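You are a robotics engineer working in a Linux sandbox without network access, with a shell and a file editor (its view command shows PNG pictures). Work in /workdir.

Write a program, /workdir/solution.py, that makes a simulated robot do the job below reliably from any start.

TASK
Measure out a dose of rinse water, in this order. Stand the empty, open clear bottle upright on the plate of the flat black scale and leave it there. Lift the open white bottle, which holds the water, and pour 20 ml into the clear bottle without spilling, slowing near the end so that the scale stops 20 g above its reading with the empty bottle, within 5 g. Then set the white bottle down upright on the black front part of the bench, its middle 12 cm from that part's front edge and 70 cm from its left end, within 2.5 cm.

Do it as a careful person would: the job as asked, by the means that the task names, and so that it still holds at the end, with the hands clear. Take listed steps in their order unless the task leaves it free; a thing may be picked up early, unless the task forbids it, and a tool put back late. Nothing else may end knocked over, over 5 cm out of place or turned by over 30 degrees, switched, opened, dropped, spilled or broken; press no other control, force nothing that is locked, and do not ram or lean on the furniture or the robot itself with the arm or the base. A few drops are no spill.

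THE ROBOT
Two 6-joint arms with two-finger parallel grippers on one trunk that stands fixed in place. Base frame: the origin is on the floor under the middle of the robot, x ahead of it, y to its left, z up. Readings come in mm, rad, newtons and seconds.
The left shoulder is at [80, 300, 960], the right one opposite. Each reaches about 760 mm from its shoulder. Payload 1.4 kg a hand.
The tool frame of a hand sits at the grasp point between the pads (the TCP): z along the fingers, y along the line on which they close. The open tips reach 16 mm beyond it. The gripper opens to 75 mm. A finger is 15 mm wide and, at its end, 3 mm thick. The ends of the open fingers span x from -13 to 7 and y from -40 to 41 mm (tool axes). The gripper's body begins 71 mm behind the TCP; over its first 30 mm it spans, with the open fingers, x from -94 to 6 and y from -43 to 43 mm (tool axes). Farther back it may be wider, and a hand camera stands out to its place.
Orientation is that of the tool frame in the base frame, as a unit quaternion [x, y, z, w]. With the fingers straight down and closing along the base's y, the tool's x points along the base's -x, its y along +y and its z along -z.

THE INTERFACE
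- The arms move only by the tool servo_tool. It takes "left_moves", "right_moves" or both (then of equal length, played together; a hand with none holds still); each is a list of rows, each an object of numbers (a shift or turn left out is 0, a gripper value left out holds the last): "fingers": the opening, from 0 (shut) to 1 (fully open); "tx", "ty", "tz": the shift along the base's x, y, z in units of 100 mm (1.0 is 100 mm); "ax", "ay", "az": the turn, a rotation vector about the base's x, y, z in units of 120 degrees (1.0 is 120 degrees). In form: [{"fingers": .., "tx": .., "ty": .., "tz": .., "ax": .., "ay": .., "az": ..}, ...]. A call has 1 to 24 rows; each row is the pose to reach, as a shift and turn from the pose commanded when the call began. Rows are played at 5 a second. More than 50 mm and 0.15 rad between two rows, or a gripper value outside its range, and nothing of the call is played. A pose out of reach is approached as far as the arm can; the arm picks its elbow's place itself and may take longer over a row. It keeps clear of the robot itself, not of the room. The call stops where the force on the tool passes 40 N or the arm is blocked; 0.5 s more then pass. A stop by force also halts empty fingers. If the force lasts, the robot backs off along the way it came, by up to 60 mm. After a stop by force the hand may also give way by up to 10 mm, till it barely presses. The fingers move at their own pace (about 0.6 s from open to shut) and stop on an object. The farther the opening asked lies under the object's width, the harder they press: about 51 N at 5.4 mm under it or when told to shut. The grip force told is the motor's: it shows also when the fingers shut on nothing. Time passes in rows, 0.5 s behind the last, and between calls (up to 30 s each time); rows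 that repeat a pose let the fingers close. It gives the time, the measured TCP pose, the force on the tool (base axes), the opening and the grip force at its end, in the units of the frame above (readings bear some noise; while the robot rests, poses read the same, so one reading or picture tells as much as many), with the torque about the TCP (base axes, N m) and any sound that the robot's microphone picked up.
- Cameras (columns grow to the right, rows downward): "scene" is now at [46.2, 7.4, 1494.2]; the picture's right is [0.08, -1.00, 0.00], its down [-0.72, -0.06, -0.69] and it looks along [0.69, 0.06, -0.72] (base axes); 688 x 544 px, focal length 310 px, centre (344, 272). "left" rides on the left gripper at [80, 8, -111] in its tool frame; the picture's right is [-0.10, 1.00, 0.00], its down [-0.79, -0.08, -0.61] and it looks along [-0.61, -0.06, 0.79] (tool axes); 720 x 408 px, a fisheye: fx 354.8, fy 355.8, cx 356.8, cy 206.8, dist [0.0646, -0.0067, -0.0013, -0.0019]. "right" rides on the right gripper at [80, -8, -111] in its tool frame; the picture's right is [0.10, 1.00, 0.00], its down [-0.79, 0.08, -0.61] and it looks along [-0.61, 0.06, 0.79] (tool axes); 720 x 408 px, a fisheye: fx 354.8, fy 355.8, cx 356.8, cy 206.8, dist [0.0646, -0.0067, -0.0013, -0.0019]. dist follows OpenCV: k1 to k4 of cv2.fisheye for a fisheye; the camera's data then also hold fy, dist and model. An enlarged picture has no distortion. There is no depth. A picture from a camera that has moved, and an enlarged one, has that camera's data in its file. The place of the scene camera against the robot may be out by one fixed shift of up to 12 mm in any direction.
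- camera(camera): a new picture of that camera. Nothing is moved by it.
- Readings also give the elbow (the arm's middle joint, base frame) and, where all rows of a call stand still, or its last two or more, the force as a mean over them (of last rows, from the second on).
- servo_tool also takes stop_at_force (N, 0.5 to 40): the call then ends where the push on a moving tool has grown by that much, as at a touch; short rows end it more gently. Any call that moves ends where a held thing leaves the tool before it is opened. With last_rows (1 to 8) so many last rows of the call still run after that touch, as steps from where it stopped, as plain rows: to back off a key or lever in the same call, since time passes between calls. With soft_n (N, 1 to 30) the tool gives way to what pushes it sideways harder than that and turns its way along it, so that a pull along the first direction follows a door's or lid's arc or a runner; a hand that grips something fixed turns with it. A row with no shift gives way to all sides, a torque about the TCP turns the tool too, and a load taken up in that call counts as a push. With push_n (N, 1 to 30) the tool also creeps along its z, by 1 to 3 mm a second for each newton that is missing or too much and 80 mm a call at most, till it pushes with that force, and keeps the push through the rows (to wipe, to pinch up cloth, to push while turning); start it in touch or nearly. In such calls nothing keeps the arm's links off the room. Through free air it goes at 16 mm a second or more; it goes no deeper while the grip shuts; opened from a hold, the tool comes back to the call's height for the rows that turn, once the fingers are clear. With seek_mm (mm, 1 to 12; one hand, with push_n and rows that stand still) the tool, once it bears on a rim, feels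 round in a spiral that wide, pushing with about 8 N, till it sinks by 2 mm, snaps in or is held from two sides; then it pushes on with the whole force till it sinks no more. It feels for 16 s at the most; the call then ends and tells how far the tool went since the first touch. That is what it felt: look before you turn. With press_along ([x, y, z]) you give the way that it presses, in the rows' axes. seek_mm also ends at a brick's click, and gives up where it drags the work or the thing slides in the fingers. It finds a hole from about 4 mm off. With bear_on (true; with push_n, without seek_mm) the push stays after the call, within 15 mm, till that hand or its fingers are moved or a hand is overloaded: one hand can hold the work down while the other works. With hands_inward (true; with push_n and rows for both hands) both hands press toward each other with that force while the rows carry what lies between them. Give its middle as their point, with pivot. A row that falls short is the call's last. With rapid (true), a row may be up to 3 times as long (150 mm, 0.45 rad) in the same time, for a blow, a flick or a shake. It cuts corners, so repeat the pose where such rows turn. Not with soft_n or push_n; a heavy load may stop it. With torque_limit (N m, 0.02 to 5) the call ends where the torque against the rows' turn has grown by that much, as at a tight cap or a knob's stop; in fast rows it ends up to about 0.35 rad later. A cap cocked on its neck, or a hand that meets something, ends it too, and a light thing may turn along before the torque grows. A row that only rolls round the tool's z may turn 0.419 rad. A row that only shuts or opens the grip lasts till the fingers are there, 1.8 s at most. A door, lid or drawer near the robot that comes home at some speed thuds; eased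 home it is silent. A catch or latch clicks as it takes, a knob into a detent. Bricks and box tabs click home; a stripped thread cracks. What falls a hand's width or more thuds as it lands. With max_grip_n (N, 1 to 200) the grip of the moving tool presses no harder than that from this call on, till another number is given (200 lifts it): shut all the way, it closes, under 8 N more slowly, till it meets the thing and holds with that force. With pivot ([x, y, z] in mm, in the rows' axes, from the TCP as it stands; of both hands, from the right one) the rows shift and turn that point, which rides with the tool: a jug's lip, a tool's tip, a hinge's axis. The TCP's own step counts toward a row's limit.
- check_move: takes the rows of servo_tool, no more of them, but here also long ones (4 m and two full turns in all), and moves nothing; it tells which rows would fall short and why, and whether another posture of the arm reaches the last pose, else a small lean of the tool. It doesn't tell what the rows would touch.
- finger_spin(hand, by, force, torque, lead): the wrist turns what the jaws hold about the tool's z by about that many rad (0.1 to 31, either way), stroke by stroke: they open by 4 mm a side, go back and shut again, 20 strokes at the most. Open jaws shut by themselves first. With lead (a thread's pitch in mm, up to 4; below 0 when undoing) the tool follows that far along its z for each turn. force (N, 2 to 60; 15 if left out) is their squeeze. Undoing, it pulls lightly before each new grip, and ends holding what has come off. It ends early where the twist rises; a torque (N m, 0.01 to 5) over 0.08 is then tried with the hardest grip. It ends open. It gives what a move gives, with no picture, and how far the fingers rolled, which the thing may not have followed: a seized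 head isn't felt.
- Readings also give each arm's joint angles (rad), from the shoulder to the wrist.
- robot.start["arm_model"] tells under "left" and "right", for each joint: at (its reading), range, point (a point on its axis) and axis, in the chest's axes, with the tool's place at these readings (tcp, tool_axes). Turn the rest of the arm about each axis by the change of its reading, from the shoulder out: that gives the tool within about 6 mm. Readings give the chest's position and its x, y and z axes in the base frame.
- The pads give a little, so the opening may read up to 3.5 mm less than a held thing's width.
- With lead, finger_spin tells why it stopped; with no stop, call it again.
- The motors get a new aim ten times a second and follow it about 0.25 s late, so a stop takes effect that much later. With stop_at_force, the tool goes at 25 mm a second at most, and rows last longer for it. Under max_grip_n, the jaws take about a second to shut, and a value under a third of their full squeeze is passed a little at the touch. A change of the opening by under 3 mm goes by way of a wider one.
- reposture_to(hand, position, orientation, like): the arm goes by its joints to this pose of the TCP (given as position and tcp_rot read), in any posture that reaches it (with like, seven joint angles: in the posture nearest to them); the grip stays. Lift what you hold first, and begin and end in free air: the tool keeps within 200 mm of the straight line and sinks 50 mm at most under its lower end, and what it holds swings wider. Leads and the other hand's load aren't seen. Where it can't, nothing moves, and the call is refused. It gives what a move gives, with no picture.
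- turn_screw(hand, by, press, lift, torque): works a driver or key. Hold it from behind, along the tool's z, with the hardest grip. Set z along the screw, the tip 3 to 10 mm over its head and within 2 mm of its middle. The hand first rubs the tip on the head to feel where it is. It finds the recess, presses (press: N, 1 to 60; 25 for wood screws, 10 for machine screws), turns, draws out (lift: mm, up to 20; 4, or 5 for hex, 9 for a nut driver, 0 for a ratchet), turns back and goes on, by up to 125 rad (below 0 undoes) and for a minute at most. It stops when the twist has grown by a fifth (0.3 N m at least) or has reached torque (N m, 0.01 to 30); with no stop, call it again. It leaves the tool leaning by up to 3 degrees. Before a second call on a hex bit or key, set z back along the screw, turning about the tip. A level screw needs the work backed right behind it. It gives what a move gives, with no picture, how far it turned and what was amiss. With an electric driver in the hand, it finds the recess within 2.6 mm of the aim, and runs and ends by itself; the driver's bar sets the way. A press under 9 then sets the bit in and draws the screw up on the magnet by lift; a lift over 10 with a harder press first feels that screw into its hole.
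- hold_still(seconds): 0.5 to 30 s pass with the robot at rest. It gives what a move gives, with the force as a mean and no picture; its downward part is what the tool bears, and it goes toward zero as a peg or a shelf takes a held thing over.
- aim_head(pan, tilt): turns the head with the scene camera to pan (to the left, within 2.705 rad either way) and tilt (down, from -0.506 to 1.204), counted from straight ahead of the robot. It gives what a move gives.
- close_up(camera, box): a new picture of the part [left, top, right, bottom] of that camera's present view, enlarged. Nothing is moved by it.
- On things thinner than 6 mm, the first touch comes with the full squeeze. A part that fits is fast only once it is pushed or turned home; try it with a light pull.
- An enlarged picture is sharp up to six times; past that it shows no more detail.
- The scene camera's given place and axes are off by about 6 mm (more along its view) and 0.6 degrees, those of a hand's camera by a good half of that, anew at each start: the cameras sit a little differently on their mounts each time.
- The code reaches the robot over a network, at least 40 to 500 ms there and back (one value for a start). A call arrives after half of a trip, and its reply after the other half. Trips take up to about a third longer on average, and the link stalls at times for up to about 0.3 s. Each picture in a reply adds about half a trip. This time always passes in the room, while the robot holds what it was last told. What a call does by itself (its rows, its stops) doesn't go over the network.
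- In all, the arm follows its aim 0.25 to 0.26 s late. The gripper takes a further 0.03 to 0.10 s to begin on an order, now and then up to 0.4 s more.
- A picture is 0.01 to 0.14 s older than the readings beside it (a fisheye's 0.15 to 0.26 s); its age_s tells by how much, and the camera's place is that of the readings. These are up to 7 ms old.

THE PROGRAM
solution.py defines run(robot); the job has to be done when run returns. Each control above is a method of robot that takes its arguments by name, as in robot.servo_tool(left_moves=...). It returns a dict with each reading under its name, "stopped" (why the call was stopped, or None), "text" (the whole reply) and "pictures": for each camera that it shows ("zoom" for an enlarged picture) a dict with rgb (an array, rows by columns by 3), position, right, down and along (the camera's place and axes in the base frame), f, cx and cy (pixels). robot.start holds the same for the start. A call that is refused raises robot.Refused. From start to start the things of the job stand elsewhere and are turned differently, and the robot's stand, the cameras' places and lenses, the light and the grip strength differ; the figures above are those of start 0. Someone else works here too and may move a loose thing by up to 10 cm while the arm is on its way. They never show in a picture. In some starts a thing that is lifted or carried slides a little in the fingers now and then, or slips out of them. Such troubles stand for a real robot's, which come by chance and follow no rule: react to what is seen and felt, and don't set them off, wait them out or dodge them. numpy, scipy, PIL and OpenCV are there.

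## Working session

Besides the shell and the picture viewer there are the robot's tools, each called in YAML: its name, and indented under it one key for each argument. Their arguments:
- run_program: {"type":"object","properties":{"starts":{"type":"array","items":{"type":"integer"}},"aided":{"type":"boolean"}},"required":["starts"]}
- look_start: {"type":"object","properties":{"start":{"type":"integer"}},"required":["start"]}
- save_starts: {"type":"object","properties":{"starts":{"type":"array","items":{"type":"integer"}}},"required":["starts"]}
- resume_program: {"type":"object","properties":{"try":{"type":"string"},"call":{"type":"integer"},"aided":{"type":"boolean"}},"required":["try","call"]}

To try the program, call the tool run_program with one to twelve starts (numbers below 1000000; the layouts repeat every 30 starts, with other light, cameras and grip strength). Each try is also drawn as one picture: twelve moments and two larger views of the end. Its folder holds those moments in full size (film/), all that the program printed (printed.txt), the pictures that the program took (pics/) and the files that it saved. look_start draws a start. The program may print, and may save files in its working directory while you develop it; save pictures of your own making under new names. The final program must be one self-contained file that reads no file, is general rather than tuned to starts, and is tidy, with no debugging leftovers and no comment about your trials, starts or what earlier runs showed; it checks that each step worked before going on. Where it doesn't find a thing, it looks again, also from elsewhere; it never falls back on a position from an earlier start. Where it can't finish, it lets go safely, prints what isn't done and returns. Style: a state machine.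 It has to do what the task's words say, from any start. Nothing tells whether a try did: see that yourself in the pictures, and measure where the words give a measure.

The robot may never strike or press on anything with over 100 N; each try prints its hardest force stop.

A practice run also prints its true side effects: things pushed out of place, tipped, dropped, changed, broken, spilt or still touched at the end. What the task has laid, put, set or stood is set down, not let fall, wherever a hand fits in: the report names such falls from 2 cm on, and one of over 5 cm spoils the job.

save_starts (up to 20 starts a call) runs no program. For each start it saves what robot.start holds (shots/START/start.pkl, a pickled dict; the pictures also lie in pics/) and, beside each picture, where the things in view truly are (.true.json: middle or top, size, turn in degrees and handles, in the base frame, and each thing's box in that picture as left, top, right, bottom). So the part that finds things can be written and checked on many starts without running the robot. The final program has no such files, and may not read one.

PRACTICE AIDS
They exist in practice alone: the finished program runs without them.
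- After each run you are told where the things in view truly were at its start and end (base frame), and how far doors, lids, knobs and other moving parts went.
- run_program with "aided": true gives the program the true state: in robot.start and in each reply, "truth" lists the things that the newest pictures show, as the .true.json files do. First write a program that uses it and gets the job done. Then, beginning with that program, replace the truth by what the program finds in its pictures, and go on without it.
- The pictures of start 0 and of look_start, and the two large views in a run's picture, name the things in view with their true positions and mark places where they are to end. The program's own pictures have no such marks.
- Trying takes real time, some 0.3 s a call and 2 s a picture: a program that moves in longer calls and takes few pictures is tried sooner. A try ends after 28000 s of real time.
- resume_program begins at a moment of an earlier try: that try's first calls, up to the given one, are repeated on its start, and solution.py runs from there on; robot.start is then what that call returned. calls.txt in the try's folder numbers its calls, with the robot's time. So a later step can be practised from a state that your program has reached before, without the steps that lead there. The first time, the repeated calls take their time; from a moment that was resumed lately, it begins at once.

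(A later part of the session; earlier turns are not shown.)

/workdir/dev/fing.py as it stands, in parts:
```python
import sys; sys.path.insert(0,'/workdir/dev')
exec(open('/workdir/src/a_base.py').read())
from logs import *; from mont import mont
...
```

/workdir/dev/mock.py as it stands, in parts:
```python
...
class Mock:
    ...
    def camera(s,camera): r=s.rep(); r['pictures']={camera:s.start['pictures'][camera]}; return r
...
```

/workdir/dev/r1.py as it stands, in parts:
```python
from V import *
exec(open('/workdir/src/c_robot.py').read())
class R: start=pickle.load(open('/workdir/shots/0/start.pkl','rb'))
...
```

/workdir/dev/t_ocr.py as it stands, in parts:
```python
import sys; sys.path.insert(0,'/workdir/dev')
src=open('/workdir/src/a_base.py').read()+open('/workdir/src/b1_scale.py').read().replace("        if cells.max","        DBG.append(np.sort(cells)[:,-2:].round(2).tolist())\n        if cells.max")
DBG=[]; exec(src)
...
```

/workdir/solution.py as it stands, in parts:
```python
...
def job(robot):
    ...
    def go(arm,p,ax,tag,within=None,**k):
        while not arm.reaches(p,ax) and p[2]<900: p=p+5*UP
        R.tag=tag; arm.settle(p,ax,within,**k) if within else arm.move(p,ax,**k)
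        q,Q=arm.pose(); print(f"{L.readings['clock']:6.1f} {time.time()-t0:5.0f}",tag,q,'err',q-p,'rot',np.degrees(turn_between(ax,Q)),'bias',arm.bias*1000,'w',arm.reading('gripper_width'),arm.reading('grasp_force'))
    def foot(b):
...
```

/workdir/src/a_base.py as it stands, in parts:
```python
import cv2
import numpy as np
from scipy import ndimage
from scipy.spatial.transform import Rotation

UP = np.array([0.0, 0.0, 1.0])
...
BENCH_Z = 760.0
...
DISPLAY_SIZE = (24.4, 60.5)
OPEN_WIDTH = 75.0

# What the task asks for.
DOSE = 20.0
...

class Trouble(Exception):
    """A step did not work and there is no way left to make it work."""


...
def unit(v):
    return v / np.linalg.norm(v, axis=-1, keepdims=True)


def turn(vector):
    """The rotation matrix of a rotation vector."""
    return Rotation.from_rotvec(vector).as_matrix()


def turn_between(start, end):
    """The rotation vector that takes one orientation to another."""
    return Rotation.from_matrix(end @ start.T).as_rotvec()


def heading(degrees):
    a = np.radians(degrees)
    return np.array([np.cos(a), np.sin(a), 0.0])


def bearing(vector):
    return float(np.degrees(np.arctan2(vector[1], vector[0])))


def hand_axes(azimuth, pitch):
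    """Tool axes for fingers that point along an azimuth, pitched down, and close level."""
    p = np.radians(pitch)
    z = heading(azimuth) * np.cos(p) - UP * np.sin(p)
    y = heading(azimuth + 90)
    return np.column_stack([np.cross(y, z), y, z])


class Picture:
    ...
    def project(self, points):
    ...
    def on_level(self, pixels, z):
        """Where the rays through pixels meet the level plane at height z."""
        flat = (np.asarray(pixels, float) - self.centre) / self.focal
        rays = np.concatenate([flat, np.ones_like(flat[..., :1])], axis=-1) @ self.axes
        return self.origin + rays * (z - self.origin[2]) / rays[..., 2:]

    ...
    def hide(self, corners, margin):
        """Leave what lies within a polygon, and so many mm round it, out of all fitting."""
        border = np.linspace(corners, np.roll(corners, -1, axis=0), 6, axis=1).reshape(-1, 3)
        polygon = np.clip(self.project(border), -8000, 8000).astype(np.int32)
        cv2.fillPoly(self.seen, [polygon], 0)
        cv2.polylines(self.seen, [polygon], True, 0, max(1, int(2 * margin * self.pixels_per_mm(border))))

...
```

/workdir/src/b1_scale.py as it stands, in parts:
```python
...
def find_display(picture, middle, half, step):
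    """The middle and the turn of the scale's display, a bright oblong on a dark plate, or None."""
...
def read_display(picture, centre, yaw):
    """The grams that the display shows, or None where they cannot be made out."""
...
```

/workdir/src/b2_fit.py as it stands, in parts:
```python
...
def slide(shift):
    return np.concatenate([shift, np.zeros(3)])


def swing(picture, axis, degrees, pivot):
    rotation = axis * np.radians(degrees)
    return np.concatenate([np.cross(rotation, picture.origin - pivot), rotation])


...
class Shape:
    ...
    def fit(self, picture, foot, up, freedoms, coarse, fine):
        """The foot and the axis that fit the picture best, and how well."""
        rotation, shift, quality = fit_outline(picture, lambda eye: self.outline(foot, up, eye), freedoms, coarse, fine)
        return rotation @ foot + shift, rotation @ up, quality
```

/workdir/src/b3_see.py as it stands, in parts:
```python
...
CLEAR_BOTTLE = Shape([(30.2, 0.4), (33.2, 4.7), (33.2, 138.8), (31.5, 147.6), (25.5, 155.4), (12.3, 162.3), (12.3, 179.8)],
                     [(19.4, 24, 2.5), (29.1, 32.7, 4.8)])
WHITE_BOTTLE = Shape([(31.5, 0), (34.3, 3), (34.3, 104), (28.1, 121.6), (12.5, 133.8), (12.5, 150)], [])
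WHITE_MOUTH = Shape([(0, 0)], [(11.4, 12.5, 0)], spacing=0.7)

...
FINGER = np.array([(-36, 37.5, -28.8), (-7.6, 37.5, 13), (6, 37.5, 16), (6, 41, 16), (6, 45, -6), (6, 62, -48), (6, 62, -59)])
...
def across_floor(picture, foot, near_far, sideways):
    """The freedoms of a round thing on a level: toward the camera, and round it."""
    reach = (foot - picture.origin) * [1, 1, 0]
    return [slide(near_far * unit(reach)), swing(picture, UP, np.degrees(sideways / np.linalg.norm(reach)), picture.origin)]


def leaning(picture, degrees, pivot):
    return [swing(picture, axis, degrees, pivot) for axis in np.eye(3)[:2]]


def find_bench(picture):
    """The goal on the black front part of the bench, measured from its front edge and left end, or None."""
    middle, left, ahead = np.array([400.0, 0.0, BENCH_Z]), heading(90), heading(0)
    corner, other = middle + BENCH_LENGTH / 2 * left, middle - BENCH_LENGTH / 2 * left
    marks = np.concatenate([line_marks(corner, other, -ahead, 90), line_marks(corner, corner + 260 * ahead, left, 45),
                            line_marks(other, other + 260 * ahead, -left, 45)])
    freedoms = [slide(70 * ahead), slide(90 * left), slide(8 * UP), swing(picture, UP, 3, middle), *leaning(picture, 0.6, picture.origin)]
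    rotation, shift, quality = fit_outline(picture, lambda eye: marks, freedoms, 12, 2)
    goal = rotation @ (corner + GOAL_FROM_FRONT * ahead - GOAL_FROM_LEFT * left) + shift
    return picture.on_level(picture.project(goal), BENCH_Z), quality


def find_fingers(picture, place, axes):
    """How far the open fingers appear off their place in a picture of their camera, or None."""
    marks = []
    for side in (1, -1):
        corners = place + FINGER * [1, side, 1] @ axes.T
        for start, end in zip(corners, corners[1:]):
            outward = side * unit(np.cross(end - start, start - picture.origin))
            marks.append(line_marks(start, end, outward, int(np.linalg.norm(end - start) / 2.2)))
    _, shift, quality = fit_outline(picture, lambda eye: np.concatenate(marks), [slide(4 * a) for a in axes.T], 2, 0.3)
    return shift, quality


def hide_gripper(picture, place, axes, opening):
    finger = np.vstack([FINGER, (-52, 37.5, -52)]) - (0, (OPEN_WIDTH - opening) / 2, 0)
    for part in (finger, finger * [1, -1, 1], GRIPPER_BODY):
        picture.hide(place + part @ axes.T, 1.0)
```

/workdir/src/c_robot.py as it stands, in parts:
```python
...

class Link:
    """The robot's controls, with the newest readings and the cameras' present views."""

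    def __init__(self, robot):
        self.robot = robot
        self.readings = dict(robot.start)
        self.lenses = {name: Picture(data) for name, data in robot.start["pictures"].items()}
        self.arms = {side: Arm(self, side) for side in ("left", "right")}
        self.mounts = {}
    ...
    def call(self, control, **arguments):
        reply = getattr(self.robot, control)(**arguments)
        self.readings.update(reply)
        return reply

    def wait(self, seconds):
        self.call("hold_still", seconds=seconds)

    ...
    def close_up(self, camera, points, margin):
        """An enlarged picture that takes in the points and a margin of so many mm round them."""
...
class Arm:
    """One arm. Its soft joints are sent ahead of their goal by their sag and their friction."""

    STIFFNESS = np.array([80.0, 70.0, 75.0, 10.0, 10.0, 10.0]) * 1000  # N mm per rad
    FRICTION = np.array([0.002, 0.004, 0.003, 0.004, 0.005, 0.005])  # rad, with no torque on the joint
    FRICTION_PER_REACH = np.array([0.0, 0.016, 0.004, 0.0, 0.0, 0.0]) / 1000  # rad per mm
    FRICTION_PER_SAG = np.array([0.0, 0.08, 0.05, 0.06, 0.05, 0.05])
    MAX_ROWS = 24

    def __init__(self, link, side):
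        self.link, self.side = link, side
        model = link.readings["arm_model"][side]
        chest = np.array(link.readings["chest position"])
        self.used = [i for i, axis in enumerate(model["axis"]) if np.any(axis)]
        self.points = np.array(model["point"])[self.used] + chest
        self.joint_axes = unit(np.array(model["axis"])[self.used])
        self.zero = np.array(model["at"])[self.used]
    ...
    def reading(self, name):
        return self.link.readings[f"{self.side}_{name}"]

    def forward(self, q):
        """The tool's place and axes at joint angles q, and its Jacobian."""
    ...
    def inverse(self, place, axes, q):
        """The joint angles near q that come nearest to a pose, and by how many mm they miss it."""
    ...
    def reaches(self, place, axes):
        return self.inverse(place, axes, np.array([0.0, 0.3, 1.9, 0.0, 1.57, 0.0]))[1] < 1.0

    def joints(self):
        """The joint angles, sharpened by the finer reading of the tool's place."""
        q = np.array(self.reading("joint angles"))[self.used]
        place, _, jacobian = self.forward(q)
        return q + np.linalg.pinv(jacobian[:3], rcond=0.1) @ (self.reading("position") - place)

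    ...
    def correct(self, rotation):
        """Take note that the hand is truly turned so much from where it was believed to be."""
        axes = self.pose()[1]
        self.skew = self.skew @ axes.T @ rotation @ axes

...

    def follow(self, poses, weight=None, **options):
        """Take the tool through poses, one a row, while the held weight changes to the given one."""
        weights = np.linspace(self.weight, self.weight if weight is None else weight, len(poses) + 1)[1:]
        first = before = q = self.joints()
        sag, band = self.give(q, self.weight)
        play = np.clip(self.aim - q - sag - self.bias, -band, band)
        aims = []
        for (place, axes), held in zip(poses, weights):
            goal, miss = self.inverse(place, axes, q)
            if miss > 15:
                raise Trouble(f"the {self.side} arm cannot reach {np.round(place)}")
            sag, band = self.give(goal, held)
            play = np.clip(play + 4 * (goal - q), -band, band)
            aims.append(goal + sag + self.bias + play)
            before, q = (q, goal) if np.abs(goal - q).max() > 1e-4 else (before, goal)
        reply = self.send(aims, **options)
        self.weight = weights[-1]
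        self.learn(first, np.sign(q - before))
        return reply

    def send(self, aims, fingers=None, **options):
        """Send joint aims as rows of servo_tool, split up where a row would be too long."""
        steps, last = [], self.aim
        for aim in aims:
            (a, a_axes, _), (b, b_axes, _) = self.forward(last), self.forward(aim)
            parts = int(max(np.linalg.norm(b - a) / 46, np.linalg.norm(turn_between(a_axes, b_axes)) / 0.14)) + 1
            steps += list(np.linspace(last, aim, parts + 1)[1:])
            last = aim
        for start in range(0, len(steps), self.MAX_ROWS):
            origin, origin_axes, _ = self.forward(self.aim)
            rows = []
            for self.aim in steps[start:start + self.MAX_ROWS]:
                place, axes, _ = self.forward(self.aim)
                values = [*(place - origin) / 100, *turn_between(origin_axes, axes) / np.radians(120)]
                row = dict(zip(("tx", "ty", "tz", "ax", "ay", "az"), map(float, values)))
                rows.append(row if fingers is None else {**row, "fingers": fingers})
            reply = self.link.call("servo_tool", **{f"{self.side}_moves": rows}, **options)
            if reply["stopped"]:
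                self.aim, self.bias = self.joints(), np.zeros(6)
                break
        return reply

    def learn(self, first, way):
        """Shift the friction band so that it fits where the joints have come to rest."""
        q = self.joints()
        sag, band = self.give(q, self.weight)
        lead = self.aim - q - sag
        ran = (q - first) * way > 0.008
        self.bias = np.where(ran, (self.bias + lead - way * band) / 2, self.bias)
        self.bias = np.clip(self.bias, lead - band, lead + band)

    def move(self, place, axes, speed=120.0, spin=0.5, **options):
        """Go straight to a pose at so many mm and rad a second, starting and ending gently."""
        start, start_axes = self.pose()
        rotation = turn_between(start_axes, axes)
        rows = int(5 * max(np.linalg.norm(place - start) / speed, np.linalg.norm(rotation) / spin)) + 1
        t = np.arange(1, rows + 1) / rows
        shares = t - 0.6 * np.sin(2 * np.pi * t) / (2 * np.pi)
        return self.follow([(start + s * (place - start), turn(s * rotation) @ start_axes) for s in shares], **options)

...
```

```bash
cd /workdir; python - <<'EOF'
import re
p='src/a_base.py'; s=open(p).read()
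s=s.replace('''import cv2
import numpy as np
''','''"""Measure out a dose of rinse water on a scale.

The left hand stands the clear bottle on the scale and then watches its mouth. The right hand
pours from the white bottle while the head's camera reads the display, and sets that bottle down
at its goal. Things are found by fitting their outlines to the edges in the pictures.
"""

from enum import Enum, auto

import cv2
import numpy as np
''').replace("from scipy import ndimage\n","")
s=s.replace('''class Trouble(Exception):
    """A step did not work and there is no way left to make it work."""
''','''class Setback(Exception):
    """A step did not work, but it may after tidying up and looking again."""


class Failure(Exception):
    """A step did not work, and trying again would do harm."""
''')
s=s.rstrip('\n')+'\n'
open(p,'w').write(s)

p='src/b1_scale.py'; s=open(p).read(); s='\n\n'+s.lstrip('\n'); open(p,'w').write(s)

p='src/b3_see.py'; s=open(p).read()
s=s.replace("[(11.4, 12.5, 0)]","[(11.2, 12.4, 0)]")
s=s.replace("    return picture.on_level(picture.project(goal), BENCH_Z), quality","    return picture.on_level(picture.project(goal), BENCH_Z) if quality > 0.7 else None")
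s=s.replace("def find_bench(","def find_goal(")
s=s.replace('''    """How far the open fingers appear off their place in a picture of their camera, or None."""''','''    """How far the open fingers appear off their place in a picture of their camera; nought where they do not show."""''')
s=s.replace("    return shift, quality\n","    return shift if quality > 0.45 else np.zeros(3)\n")
s=s.replace('''def hide_gripper(picture, place, axes, opening):
    finger = np.vstack([FINGER, (-52, 37.5, -52)]) - (0, (OPEN_WIDTH - opening) / 2, 0)
''','''def hide_gripper(picture, place, axes):
    finger = np.vstack([FINGER, (-52, 37.5, -52)])
''')
open(p,'w').write(s)
s=open('src/a_base.py').read().replace("OPEN_WIDTH = 75.0\n",""); open('src/a_base.py','w').write(s)

p='src/c_robot.py'; s=open(p).read()
s='\n\n'+s.lstrip('\n')
s=s.replace('''        reply = getattr(self.robot, control)(**arguments)
        self.readings.update(reply)
''','''        try:
            reply = getattr(self.robot, control)(**arguments)
        except self.robot.Refused as refusal:
            raise Setback(f"{control} was refused: {refusal}") from refusal
        self.readings.update(reply)
''')
s=s.replace('''    MAX_ROWS = 24
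''','''    READY = np.array([0.0, 0.3, 1.9, 0.0, 1.57, 0.0])  # the posture that all poses are reached from
    MAX_ROWS = 24
''')
s=s.replace("self.inverse(place, axes, np.array([0.0, 0.3, 1.9, 0.0, 1.57, 0.0]))[1] < 1.0","self.inverse(place, axes, self.READY)[1] < 1.0")
s=s.replace('''raise Trouble(f"the {self.side} arm cannot reach {np.round(place)}")''','''raise Setback(f"the {self.side} arm cannot reach {np.round(place)}")''')
s=s.replace('''    def follow(self, poses, weight=None, **options):''','''    def follow(self, poses, weight=None):''')
s=s.replace('''        reply = self.send(aims, **options)
        self.weight = weights[-1]
        self.learn(first, np.sign(q - before))
        return reply
''','''        self.send(aims)
        self.weight = weights[-1]
        self.learn(first, np.sign(q - before))
''')
a=s.index("        for start in range(0, len(steps), self.MAX_ROWS):"); b=s.index("    def learn(")
s=s[:a]+'''        for start in range(0, len(steps), self.MAX_ROWS):
            origin, origin_axes, _ = self.forward(self.aim)
            batch, rows = steps[start:start + self.MAX_ROWS], []
            for aim in batch:
                place, axes, _ = self.forward(aim)
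                values = [*(place - origin) / 100, *turn_between(origin_axes, axes) / np.radians(120)]
                row = dict(zip(("tx", "ty", "tz", "ax", "ay", "az"), map(float, values)))
                rows.append(row if fingers is None else {**row, "fingers": fingers})
            reply = self.link.call("servo_tool", **{f"{self.side}_moves": rows}, **options)
            self.aim = batch[-1]
            if reply["stopped"]:
                self.aim, self.bias = self.joints(), np.zeros(6)
                raise Setback(f"the {self.side} arm was stopped: {reply['stopped']}")

'''+s[b:]
a=s.index("    def move(")
s=s[:a]+'''    def move(self, place, axes, speed=120.0):
        """Go straight to a pose at so many mm a second."""
        start, start_axes = self.pose()
        rotation = turn_between(start_axes, axes)
        shares = eased(max(np.linalg.norm(place - start) / speed, np.linalg.norm(rotation) / 0.5))
        self.follow([(start + s * (place - start), turn(s * rotation) @ start_axes) for s in shares])

    def settle(self, place, axes, within, speed=120.0):
        """Go straight to a pose and correct until the readings are within so many mm of it."""
        for _ in range(4):
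            self.move(place, axes, speed)
            if np.linalg.norm(self.pose()[0] - place) <= within:
                break

    def travel(self, place, axes):
        """Go to a pose through free air, turning all joints evenly."""
        start = self.joints()
        way = self.inverse(place, axes, self.READY)[0] - start
        self.follow([self.forward(start + s * way)[:2] for s in eased(np.abs(way).max() / 0.5)])

    def touch_down(self, place, axes):
        """Lower the held thing round the place where it should land, until the tool stays behind its aim."""
        least, bias = np.inf, self.bias
        for height in range(14, -31, -4):
            self.follow([(place + height * UP, axes)] * 2)
            self.bias = bias
            lag = self.pose()[0][2] - place[2] - height
            least = min(least, lag)
            if lag - least > 5.5:
                return self.follow([(self.pose()[0], axes)] * 2, weight=0.0)
        raise Setback(f"the {self.side} hand found nothing to set its load on")

    def park(self):
        """Draw the hand straight back and up, and swing it aside, where it hides nothing from the head."""
        azimuth = 70 if self.side == "left" else -70
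        parked = (self.base + 290 * heading(azimuth)) * [1, 1, 0] + 1000 * UP
        place, axes = self.pose()
        if np.linalg.norm(place - parked) < 30:
            return
        facing = bearing(axes[:, 1]) - 90
        back = np.clip(np.linalg.norm((place - self.base)[:2]) - 330, 0, 90)
        if back > 5:
            self.move(place - back * heading(facing) + back / 2 * UP, axes, speed=80)
        self.move(self.pose()[0] * [1, 1, 0] + 1000 * UP, hand_axes(facing, 35), speed=150)
        self.travel(parked, hand_axes(azimuth, 35))

    def grip(self, fingers, **options):
        """Work the fingers while the arm stands still."""
        self.send([self.aim] * 5, fingers=fingers, **options)
'''
s=s.replace('''class Link:''','''def eased(seconds):
    """The share of a move that is done after each of its rows, for a gentle start and end."""
    rows = int(5 * seconds) + 1
    t = np.arange(1, rows + 1) / rows
    return t - 0.6 * np.sin(2 * np.pi * t) / (2 * np.pi)


class Link:''')
open(p,'w').write(s)
EOF
cat > src/d_things.py <<'EOF'


# ---------------------------------------------------------------- the things of the job

class Scale:
    """The scale, known by its display."""

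    def __init__(self, link):
        self.link = link
        self.centre, self.yaw = None, 0.0

    def find(self, picture):
        found = find_display(picture, (550, 0), (280, 420), 1.0)
        if found is None:
            raise Setback("the scale is not to be seen")
        self.centre, self.yaw = found

    def spot(self):
        """The place on the plate for the clear bottle."""
        return self.centre + 80 * heading(self.yaw) - 15 * heading(self.yaw + 90)

    def read(self):
        for _ in range(3):
            picture = self.link.close_up("scene", self.centre, 70)
            found = find_display(picture, self.centre, (55, 70), 0.5)
            if found is not None:
                self.centre, self.yaw = found
                grams = read_display(picture, *found)
                if grams is not None:
                    return grams
        raise Setback("the scale's display cannot be read")

    def read_at_rest(self):
        """The mean of three readings in a row that agree."""
        readings = []
        for _ in range(10):
            self.link.wait(0.5)
            readings = [*readings[-2:], self.read()]
            if len(readings) == 3 and np.ptp(readings) <= 2:
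                return float(np.mean(readings))
        raise Setback("the scale does not come to rest")


class Bottle:
    """A bottle together with the arm that handles it."""

    LOOKS = ((160, 55, 10), (105, 25, 5), (45, 0, 0))  # mm short of the grip, mm higher, degrees steeper

    def __init__(self, link, name, shape, side, grip_height, pitch, short, squeeze, weight):
        self.link, self.name, self.shape, self.arm = link, name, shape, link.arms[side]
        self.grip_height, self.pitch, self.short = grip_height, pitch, short
        self.squeeze, self.weight = squeeze, weight
        self.foot = None  # where it stands, or stood last, by the head's camera
        self.offset = np.zeros(3)  # from there to where it stands by its arm's readings
        self.held = False
        self.foot_in_hand = self.axes_at_grip = None

    def look_for(self, middle, spread, other=None):
        """Its foot as the head's camera sees it, up to about twice the spread from a place, or None."""
        box = np.array([(x, y, z) for x in (-2, 2) for y in (-2, 2) for z in (0, 1)]) * (spread, spread, self.shape.height)
        picture = self.link.close_up("scene", middle + box, 45)
        if other is not None:
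            picture.hide(other.foot + np.outer((10, other.shape.height - 30), UP), other.shape.radius + 4)
        foot, _, quality = self.shape.fit(picture, middle, UP, across_floor(picture, middle, spread, 1.2 * spread), 4, 1)
        return foot if quality > 0.5 else None

    def confirm(self):
        """Check with the head's camera that it still stands where it stood."""
        foot = self.look_for(self.foot, 12)
        if foot is None:
            raise Setback(f"the {self.name} is no longer where it was")
        self.foot = foot

    def sight(self, spread):
        """Find it with the hand's camera. As it stands upright, it also tells how the hand truly leans."""
        picture = self.link.look(self.arm.side)
        place, axes = self.arm.pose()
        hide_gripper(picture, place, axes)
        expected = self.foot + self.offset
        freedoms = [*across_floor(picture, expected, spread, spread), slide(min(spread / 2, 8) * UP),
                    *leaning(picture, min(spread / 5, 4), place - 80 * axes[:, 2])]
        foot, up, quality = self.shape.fit(picture, expected, UP, freedoms, 3, 0.5)
        if quality < 0.55:
            raise Setback(f"the {self.arm.side} hand does not see the {self.name} where it should be")
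        upright = turn(np.cross(up, UP))
        self.arm.correct(upright)
        self.offset = place + upright @ (foot - place) - self.foot

    def grip_pose(self, short, higher=0, steeper=0):
        """A pose on the way to the grip, pitched more where the wrist cannot bend far enough."""
        foot = self.foot + self.offset
        azimuth = bearing(foot - self.arm.base)
        place = foot + (self.grip_height + higher) * UP - short * heading(azimuth)
        for more in range(0, 22, 2):
            axes = hand_axes(azimuth, self.pitch + steeper + more)
            if self.arm.reaches(place, axes):
                return place, axes
        raise Setback(f"the {self.name} is out of reach")

    def approach(self):
        """Bring the open fingers round it, looking again and again on the way."""
        arm = self.arm
        arm.travel(*self.grip_pose(*self.LOOKS[0]))
        place, axes = arm.pose()
        arm.slip -= axes.T @ find_fingers(self.link.look(arm.side), place, axes)
        self.confirm()
        self.sight(20)
        for look in self.LOOKS[1:]:
            start, before = arm.pose()[0], self.offset
            arm.move(*self.grip_pose(*look), speed=80)
            self.sight(8)
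            if np.linalg.norm(self.offset - before) > 14:
                raise Setback(f"the {self.name} has moved")
            # A hand that is turned about the vertical sees things wander sideways as it advances.
            place = arm.pose()[0]
            sideways = np.cross(UP, place - start)
            yaw = turn(UP * np.clip((self.offset - before) @ sideways / (sideways @ sideways + 400), -0.1, 0.1))
            arm.correct(yaw)
            self.offset = place + yaw @ (self.foot + self.offset - place) - self.foot
        arm.settle(*self.grip_pose(self.short), within=1.8, speed=50)

    def pick_up(self):
        self.approach()
        self.held = True
        self.arm.grip(0.0, max_grip_n=self.squeeze)
        place, axes = self.arm.pose()
        foot = self.foot + self.offset
        foot -= axes[:, 1] * (axes[:, 1] @ (foot + self.grip_height * UP - place))
        self.foot_in_hand, self.axes_at_grip = axes.T @ (foot - place), axes
        self.arm.weight_at = self.in_hand(60)
        self.check_hold()
        self.arm.follow([(place + height * UP, axes) for height in range(4)], weight=self.weight)
        self.arm.move(place + 45 * UP, axes, speed=60)
        self.check_hold()

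    def in_hand(self, height):
        """A point on its axis, in tool axes."""
        return self.foot_in_hand + height * self.axes_at_grip.T @ UP

    def in_fingers(self):
        return -7 < self.arm.reading("gripper_width") - 2 * self.shape.radius < 2

    def check_hold(self):
        if not self.in_fingers():
            raise Setback(f"the {self.name} is not in the fingers")

    def upright(self, azimuth):
        """The tool axes that hold it upright with the fingers pointing along an azimuth."""
        return turn(UP * np.radians(azimuth - bearing(self.axes_at_grip[:, 2]))) @ self.axes_at_grip

    def landing_pose(self, spot, azimuth):
        axes = self.upright(azimuth)
        return spot + self.offset - axes @ self.foot_in_hand, axes

    def carry_over(self, spot, azimuth):
        place, axes = self.landing_pose(spot, azimuth)
        self.arm.settle(place + 27 * UP, axes, within=4, speed=100)
        self.check_hold()

    def set_down(self, spot, azimuth):
        """Set it down from over a spot, let go and draw the fingers back."""
        self.arm.touch_down(*self.landing_pose(spot, azimuth))
        place, axes = self.arm.pose()
        self.foot, self.offset = spot, place + axes @ self.foot_in_hand - spot
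        self.let_go()
        self.arm.move(place - 50 * heading(azimuth) + 25 * UP, turn(0.1 * heading(azimuth + 90)) @ axes, speed=50)

    def let_go(self):
        self.arm.grip(1.0)
        self.held, self.arm.weight = False, 0.0

    def put_back(self):
        """Stand it where it was picked up, or just open the fingers if it is no longer in them."""
        if self.in_fingers():
            azimuth = bearing(self.axes_at_grip[:, 2])
            self.carry_over(self.foot, azimuth)
            self.set_down(self.foot, azimuth)
        else:
            self.let_go()


class Spout:
    """The white bottle's lip, led over the clear bottle's mouth while the left hand's camera watches both."""

    AXIS = 38  # the azimuth that the bottle is tilted about
    LIP_RADIUS = 11.0
    VIEWS = (-35, -57)  # the azimuths that the left hand looks along
    # For each tilt: how many mm the lip is short of the mouth's middle, and how many over it.
    TILTS = (0, 30, 55, 62, 68, 74, 78)
    SHORT = (120, 70, 32, 8, 5, 3.5, 3.5)
    OVER = (30, 35, 20, 24, 18, 14.5, 13)

    def __init__(self, link, clear, white):
        self.link, self.clear, self.white = link, clear, white
        self.view = self.VIEWS[0]
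        self.target = None  # the clear bottle's mouth by the right arm's readings
        self.tilt, self.raised = 0.0, 0.0

    def watch(self, view):
        """Bring the left hand's camera level with the clear bottle's mouth and find the bottle from there."""
        clear, self.view = self.clear, view
        mouth = clear.foot + clear.offset + clear.shape.height * UP
        pose = mouth - 145 * heading(view) - 15 * UP, hand_axes(view, 41)
        if np.linalg.norm(clear.arm.pose()[0] - pose[0]) > 200:
            clear.arm.travel(*pose)
        else:
            clear.arm.move(*pose)
        clear.sight(14)

    def pose(self, tilt):
        """The right hand's pose for a tilt. The hand also goes round the bottle, to stay within its reach."""
        white, toward = self.white, heading(self.AXIS + 90)
        lean = turn(-np.radians(tilt) * heading(self.AXIS))
        azimuth = np.interp(tilt, (0, 30, 55, 67), (bearing(self.target - white.arm.base) - 6, *(self.AXIS + np.array([3, 19, 27]))))
        axes = lean @ white.upright(azimuth)
        lip = self.target - np.interp(tilt, self.TILTS, self.SHORT) * toward + (np.interp(tilt, self.TILTS, self.OVER) + self.raised) * UP
        return lip - self.LIP_RADIUS * lean @ toward - axes @ white.in_hand(white.shape.height), axes

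    def mouth(self, place, axes):
        return place + axes @ self.white.in_hand(self.white.shape.height)

    def bring(self):
        """Carry the white bottle, upright, to the side of the clear one."""
        self.target = self.clear.foot + self.white.offset + self.clear.shape.height * UP
        self.white.arm.move(*self.pose(0), speed=100)
        self.white.check_hold()

    def tilt_to(self, tilt, degrees_a_row=3.0):
        rows = max(2, int(abs(tilt - self.tilt) / degrees_a_row) + 1)
        tilts, self.tilt = np.linspace(self.tilt, tilt, rows + 1)[1:], tilt
        try:
            self.white.arm.follow([self.pose(t) for t in tilts])
        except Setback:
            up = self.white.arm.pose()[1] @ self.white.axes_at_grip.T @ UP
            self.tilt = float(np.degrees(np.arccos(np.clip(up[2], -1, 1))))
            raise
        self.white.check_hold()

    def steady(self):
        """Correct until the readings have the lip where it should be."""
        for _ in range(2):
            miss = self.mouth(*self.white.arm.pose()) - self.mouth(*self.pose(self.tilt))
            if np.linalg.norm(miss * [1, 1, 0.6]) < 2.0:
                break
            self.tilt_to(self.tilt)

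    def glance(self, spread):
        """What one picture tells of the white mouth's true place: the directions it can judge, and the error in them."""
        clear = self.clear
        foot = clear.foot + clear.offset
        mouth = foot + clear.shape.height * UP
        place, axes = self.white.arm.pose()
        up = axes @ self.white.axes_at_grip.T @ UP
        expected = mouth + self.mouth(place, axes) - self.target
        picture = self.link.close_up("left", [mouth - 20 * UP, expected], 22 + 1.5 * spread)
        ray = unit(expected - picture.origin)
        side = unit(np.cross(UP, ray))
        found, _, quality = clear.shape.fit(picture, foot, UP, [slide(1.5 * side), slide(1.5 * UP)], 1.0, 0.3)
        if quality < 0.25:
            raise Setback("the clear bottle's mouth is not where it was")
        freedoms = [*(slide(spread * a) for a in np.eye(3)), *(swing(picture, a, 3, expected) for a in (side, unit(np.cross(side, up))))]
        ring, _, quality = WHITE_MOUTH.fit(picture, expected, up, freedoms, 1.5, 0.3)
        if quality < 0.6:
            raise Setback("the white bottle's mouth is not to be seen")
        judged = np.eye(3) - np.outer(ray, ray)
        return judged, judged @ (ring - expected - (found - foot))

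    def measure(self, spread):
        """Find the white mouth's true place from both views, and aim anew."""
        first = self.glance(spread)
        self.watch(sum(self.VIEWS) - self.view)
        second = self.glance(spread)
        self.target = self.target - np.linalg.solve(first[0] + second[0] + 0.002 * np.eye(3), first[1] + second[1])

    def track(self):
        """Follow a slow drift of the lip from one view. False where it has jumped instead."""
        error = self.glance(5)[1]
        if np.linalg.norm(error) > 3.0:
            return False
        self.target = self.target - error
        return True
EOF
cat > src/e_job.py <<'EOF'


# ---------------------------------------------------------------- the job

class State(Enum):
    SURVEY = auto()
    FETCH_CLEAR = auto()
    PLACE_CLEAR = auto()
    TARE = auto()
    FETCH_WHITE = auto()
    AIM = auto()
    POUR = auto()
    WEIGH = auto()
    PLACE_WHITE = auto()
    RECOVER = auto()
    DONE = auto()


class Job:
    """The state machine: each state is the method of its name, and returns the next state."""

    MAX_SETBACKS = 7
    HEAD_POSES = ((0.0, 0.9), (0.2, 0.75), (-0.2, 0.75), (0.0, 1.05))
    LOADED = 15  # grams from which something stands on the plate
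    SAFE_TILT, LAST_TILT = 72.0, 92.0  # degrees at which no water runs yet, and beyond which none is tried for
    GRAMS_A_DEGREE = 12.0
    FLOW_SECONDS = 5.0  # at a fixed tilt the flow dies down within about this time

    def __init__(self, robot):
        self.link = Link(robot)
        self.scale = Scale(self.link)
        self.clear = Bottle(self.link, "clear bottle", CLEAR_BOTTLE, "left", grip_height=110, pitch=35, short=0, squeeze=20, weight=0.37)
        self.white = Bottle(self.link, "white bottle", WHITE_BOTTLE, "right", grip_height=76, pitch=18, short=4, squeeze=35, weight=2.85)
        self.spout = Spout(self.link, self.clear, self.white)
        self.goal = self.empty = None
        self.poured, self.dosed = 0.0, False
        self.flow_tilt = self.SAFE_TILT
        self.setbacks = 0

    def run(self):
        state = State.SURVEY
        while state is not State.DONE:
            try:
                state = getattr(self, state.name.lower())()
            except (Setback, Failure) as problem:
                print(f"{state.name}: {problem}")
                self.setbacks += 1
                if isinstance(problem, Failure) or self.setbacks > self.MAX_SETBACKS:
                    return self.give_up()
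                state = State.RECOVER
        print(f"Poured {self.poured:.0f} g; the white bottle stands {self.off_goal():.0f} mm from its goal.")

    def off_goal(self):
        return np.linalg.norm(self.white.foot - self.goal)

    def survey(self):
        """Look at everything with the hands out of the way, and decide what is left to do."""
        for arm in self.link.arms.values():
            arm.park()
        for turns_left, (pan, tilt) in zip(range(len(self.HEAD_POSES))[::-1], self.HEAD_POSES):
            self.link.call("aim_head", pan=pan, tilt=tilt)
            try:
                loaded = self.find_things()
                break
            except Setback:
                if not turns_left:
                    raise
        if not loaded or np.linalg.norm(self.clear.foot - self.scale.spot()) > 45:
            return State.FETCH_CLEAR
        if not self.dosed:
            return State.TARE
        self.poured = self.scale.read_at_rest() - self.empty
        if self.off_goal() > 15:
            self.check_progress("the white bottle stands off its goal")
            return State.FETCH_WHITE
        return State.DONE

    def check_progress(self, problem):
        print(problem)
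        self.setbacks += 1
        if self.setbacks > self.MAX_SETBACKS:
            raise Failure(problem)

    def find_things(self):
        """Find the goal, the scale and both bottles; tell whether the clear one is on the plate."""
        picture = self.link.look("scene")
        self.goal = find_goal(picture)
        if self.goal is None:
            raise Setback("the bench's edges are not to be seen")
        self.scale.find(picture)
        loaded = self.scale.read() >= self.LOADED
        beside = self.scale.spot() * [1, 1, 0] + BENCH_Z * UP
        self.search(self.white, [beside + (0, -180, 0), beside + (0, -330, 0)])
        self.search(self.clear, [self.scale.spot()] if loaded else [beside + (0, 210, 0), beside + (0, 360, 0)], self.white)
        return loaded

    def search(self, bottle, middles, other=None):
        for middle in middles:
            foot = bottle.look_for(middle, 85, other)
            if foot is not None:
                bottle.foot = foot
                return
        raise Setback(f"the {bottle.name} is not to be seen")

    def fetch_clear(self):
        self.clear.pick_up()
        return State.PLACE_CLEAR

    def place_clear(self):
        for _ in range(3):
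            self.scale.read()
            spot = self.scale.spot()
            self.clear.carry_over(spot, Spout.VIEWS[0])
            self.scale.read()
            if np.linalg.norm(self.scale.spot() - spot) < 10:
                self.clear.set_down(spot, Spout.VIEWS[0])
                return State.TARE
        raise Setback("the scale does not stay in its place")

    def tare(self):
        """Check that the clear bottle stands on the plate, and note the reading with it empty."""
        self.spout.watch(Spout.VIEWS[0])
        grams = self.scale.read_at_rest()
        if grams < self.LOADED:
            raise Setback("the clear bottle does not weigh on the scale")
        if self.empty is None:
            self.empty = grams
        return State.FETCH_WHITE

    def fetch_white(self):
        self.white.pick_up()
        return State.PLACE_WHITE if self.dosed else State.AIM

    def aim(self):
        """Tilt the white bottle as far as it stays dry, with its lip over the clear bottle's mouth."""
        self.clear.confirm()
        self.spout.bring()
        self.spout.tilt_to(55)
        self.spout.measure(10)
        for tilt in (63, 68, self.SAFE_TILT):
            self.spout.tilt_to(tilt, 2.0)
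            if tilt == self.SAFE_TILT or not self.spout.track():
                self.spout.measure(6)
        return State.POUR

    def pour(self):
        """Tilt on in small steps, each only when the flow would die down short of the dose, and then cut it."""
        spout, history = self.spout, []
        spout.tilt_to(max(spout.tilt, self.flow_tilt - 1.0), 1.0)
        spout.steady()
        stepped = self.link.readings["clock"]
        while True:
            self.poured = self.scale.read() - self.empty
            now = self.link.readings["clock"]
            history = [*(h for h in history if h[0] > now - 3.5), (now, self.poured)]
            rate = max(0.0, np.polyfit(*np.transpose(history), 1)[0]) if len(history) > 1 else 0.0
            if self.poured + 0.8 * rate >= DOSE - 0.5:
                break
            missing = DOSE + 2 - self.poured - rate * self.FLOW_SECONDS
            if missing < 1 or (self.poured > 2 and now - stepped < 2.5):
                self.link.wait(0.5)
                continue
            if spout.tilt >= self.LAST_TILT:
                raise Failure("the scale shows too little water, however far the bottle is tilted")
            spout.tilt_to(spout.tilt + np.clip(missing / self.GRAMS_A_DEGREE, 0.2, 0.5))
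            stepped = self.link.readings["clock"]
            spout.steady()
            if self.poured < DOSE / 2 and rate < 0.7 and not spout.track():
                break
        self.flow_tilt = spout.tilt
        spout.tilt_to(spout.tilt - 6)
        return State.WEIGH

    def weigh(self):
        """Let the scale come to rest, and either pour on or right the bottle."""
        at_cut, self.poured = self.poured, self.scale.read_at_rest() - self.empty
        if self.poured < DOSE - 2.5:
            self.check_progress("the pour was cut short")
            if at_cut > self.poured + 5:  # the bottles have touched
                self.spout.raised += 3
            self.spout.measure(8)
            return State.POUR
        self.dosed = True
        self.spout.tilt_to(0)
        return State.PLACE_WHITE

    def place_white(self):
        azimuth = bearing(self.goal - self.white.arm.base)
        self.white.carry_over(self.goal, azimuth)
        self.white.set_down(self.goal, azimuth)
        return State.SURVEY

    def recover(self):
        """Right the white bottle and empty both hands."""
        if self.spout.tilt > 0 and self.white.in_fingers():
            self.spout.tilt_to(0)
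        self.spout.tilt = 0.0
        for bottle in (self.white, self.clear):
            if bottle.held:
                bottle.put_back()
        return State.SURVEY

    def give_up(self):
        try:
            self.recover()
            for arm in self.link.arms.values():
                arm.park()
        except Setback as problem:
            print(f"The hands could not be cleared: {problem}")
        steps = ["stand the clear bottle on the scale"] * (self.empty is None) + ["pour the dose"] * (not self.dosed)
        print("Not done:", ", ".join([*steps, "set the white bottle down at its goal"]))


def run(robot):
    Job(robot).run()
EOF
cat > build.sh <<'EOF'
#!/bin/bash
cd /workdir
cat src/a_base.py src/b1_scale.py src/b2_fit.py src/b3_see.py src/c_robot.py src/d_things.py src/e_job.py "$@" > solution.py
EOF
chmod +x build.sh; ./build.sh; python -c "import solution"; cat dev/kin.py
```

```text
import numpy as np, pickle
from scipy.spatial.transform import Rotation as Rot
from scipy.optimize import least_squares
S=pickle.load(open('/workdir/shots/0/start.pkl','rb'))
AM=S['arm_model']
IDX=[0,1,3,4,5,6]
def fk(hand,q,pts=False,AM=AM):
    m=AM[hand]; R=np.eye(3); t=np.zeros(3); P=[]
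    for i,a in zip(IDX,q):
        p=np.array(m['point'][i]); ax=np.array(m['axis'][i]); ax=ax/np.linalg.norm(ax)
        P.append(R@p+t+[0,0,960])
        Ri=Rot.from_rotvec(ax*(a-m['at'][i])).as_matrix()
        t=t+R@(p-Ri@p); R=R@Ri
    pos=R@np.array(m['tcp'])+t+[0,0,960]; T=R@np.array(m['tool_axes']).T
    return (pos,T,np.array(P)) if pts else (pos,T)
def ik(hand,pos,T,q0=None):
    m=AM[hand]; rg=np.array([m['range'][i] for i in IDX])
    if q0 is None: q0=np.array([0,0.3,1.9,0.1,1.57,0])
    def f(q):
        p,R=fk(hand,q); return np.r_[p-pos,200*Rot.from_matrix(R@T.T).as_rotvec()]
    r=least_squares(f,np.clip(q0,rg[:,0]+1e-3,rg[:,1]-1e-3),bounds=(rg[:,0],rg[:,1]))
    return r.x,np.linalg.norm(r.fun)
def tool(a,p,th=0):
    a,p,th=np.radians([a,p,th])
    z=np.array([np.cos(a)*np.cos(p),np.sin(a)*np.cos(p),-np.sin(p)]); y=np.array([-np.sin(a),np.cos(a),0]); x=np.cross(y,z)
    return Rot.from_rotvec(-th*np.array([np.cos(a),np.sin(a),0])).as_matrix()@np.c_[x,y,z]
if __name__=='__main__':
    np.set_printoptions(precision=2,suppress=True,linewidth=200)
    for pan in [(518,3),(518,96),(669,70),(618,-1),(584,-30)]:
        for a in [30,45,60,75,90]:
            out=[]
            for th in [40,70,100]:
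                T=tool(a,20,th); up=T@tool(a,20).T@np.array([0,0,1.])
                pos=np.array([*pan,959+20])-70*up
                q,e=ik('right',pos,T)
                out.append(f'{np.degrees(q).round(0)} {e:.0f}')
            print(pan,a,*out)
```

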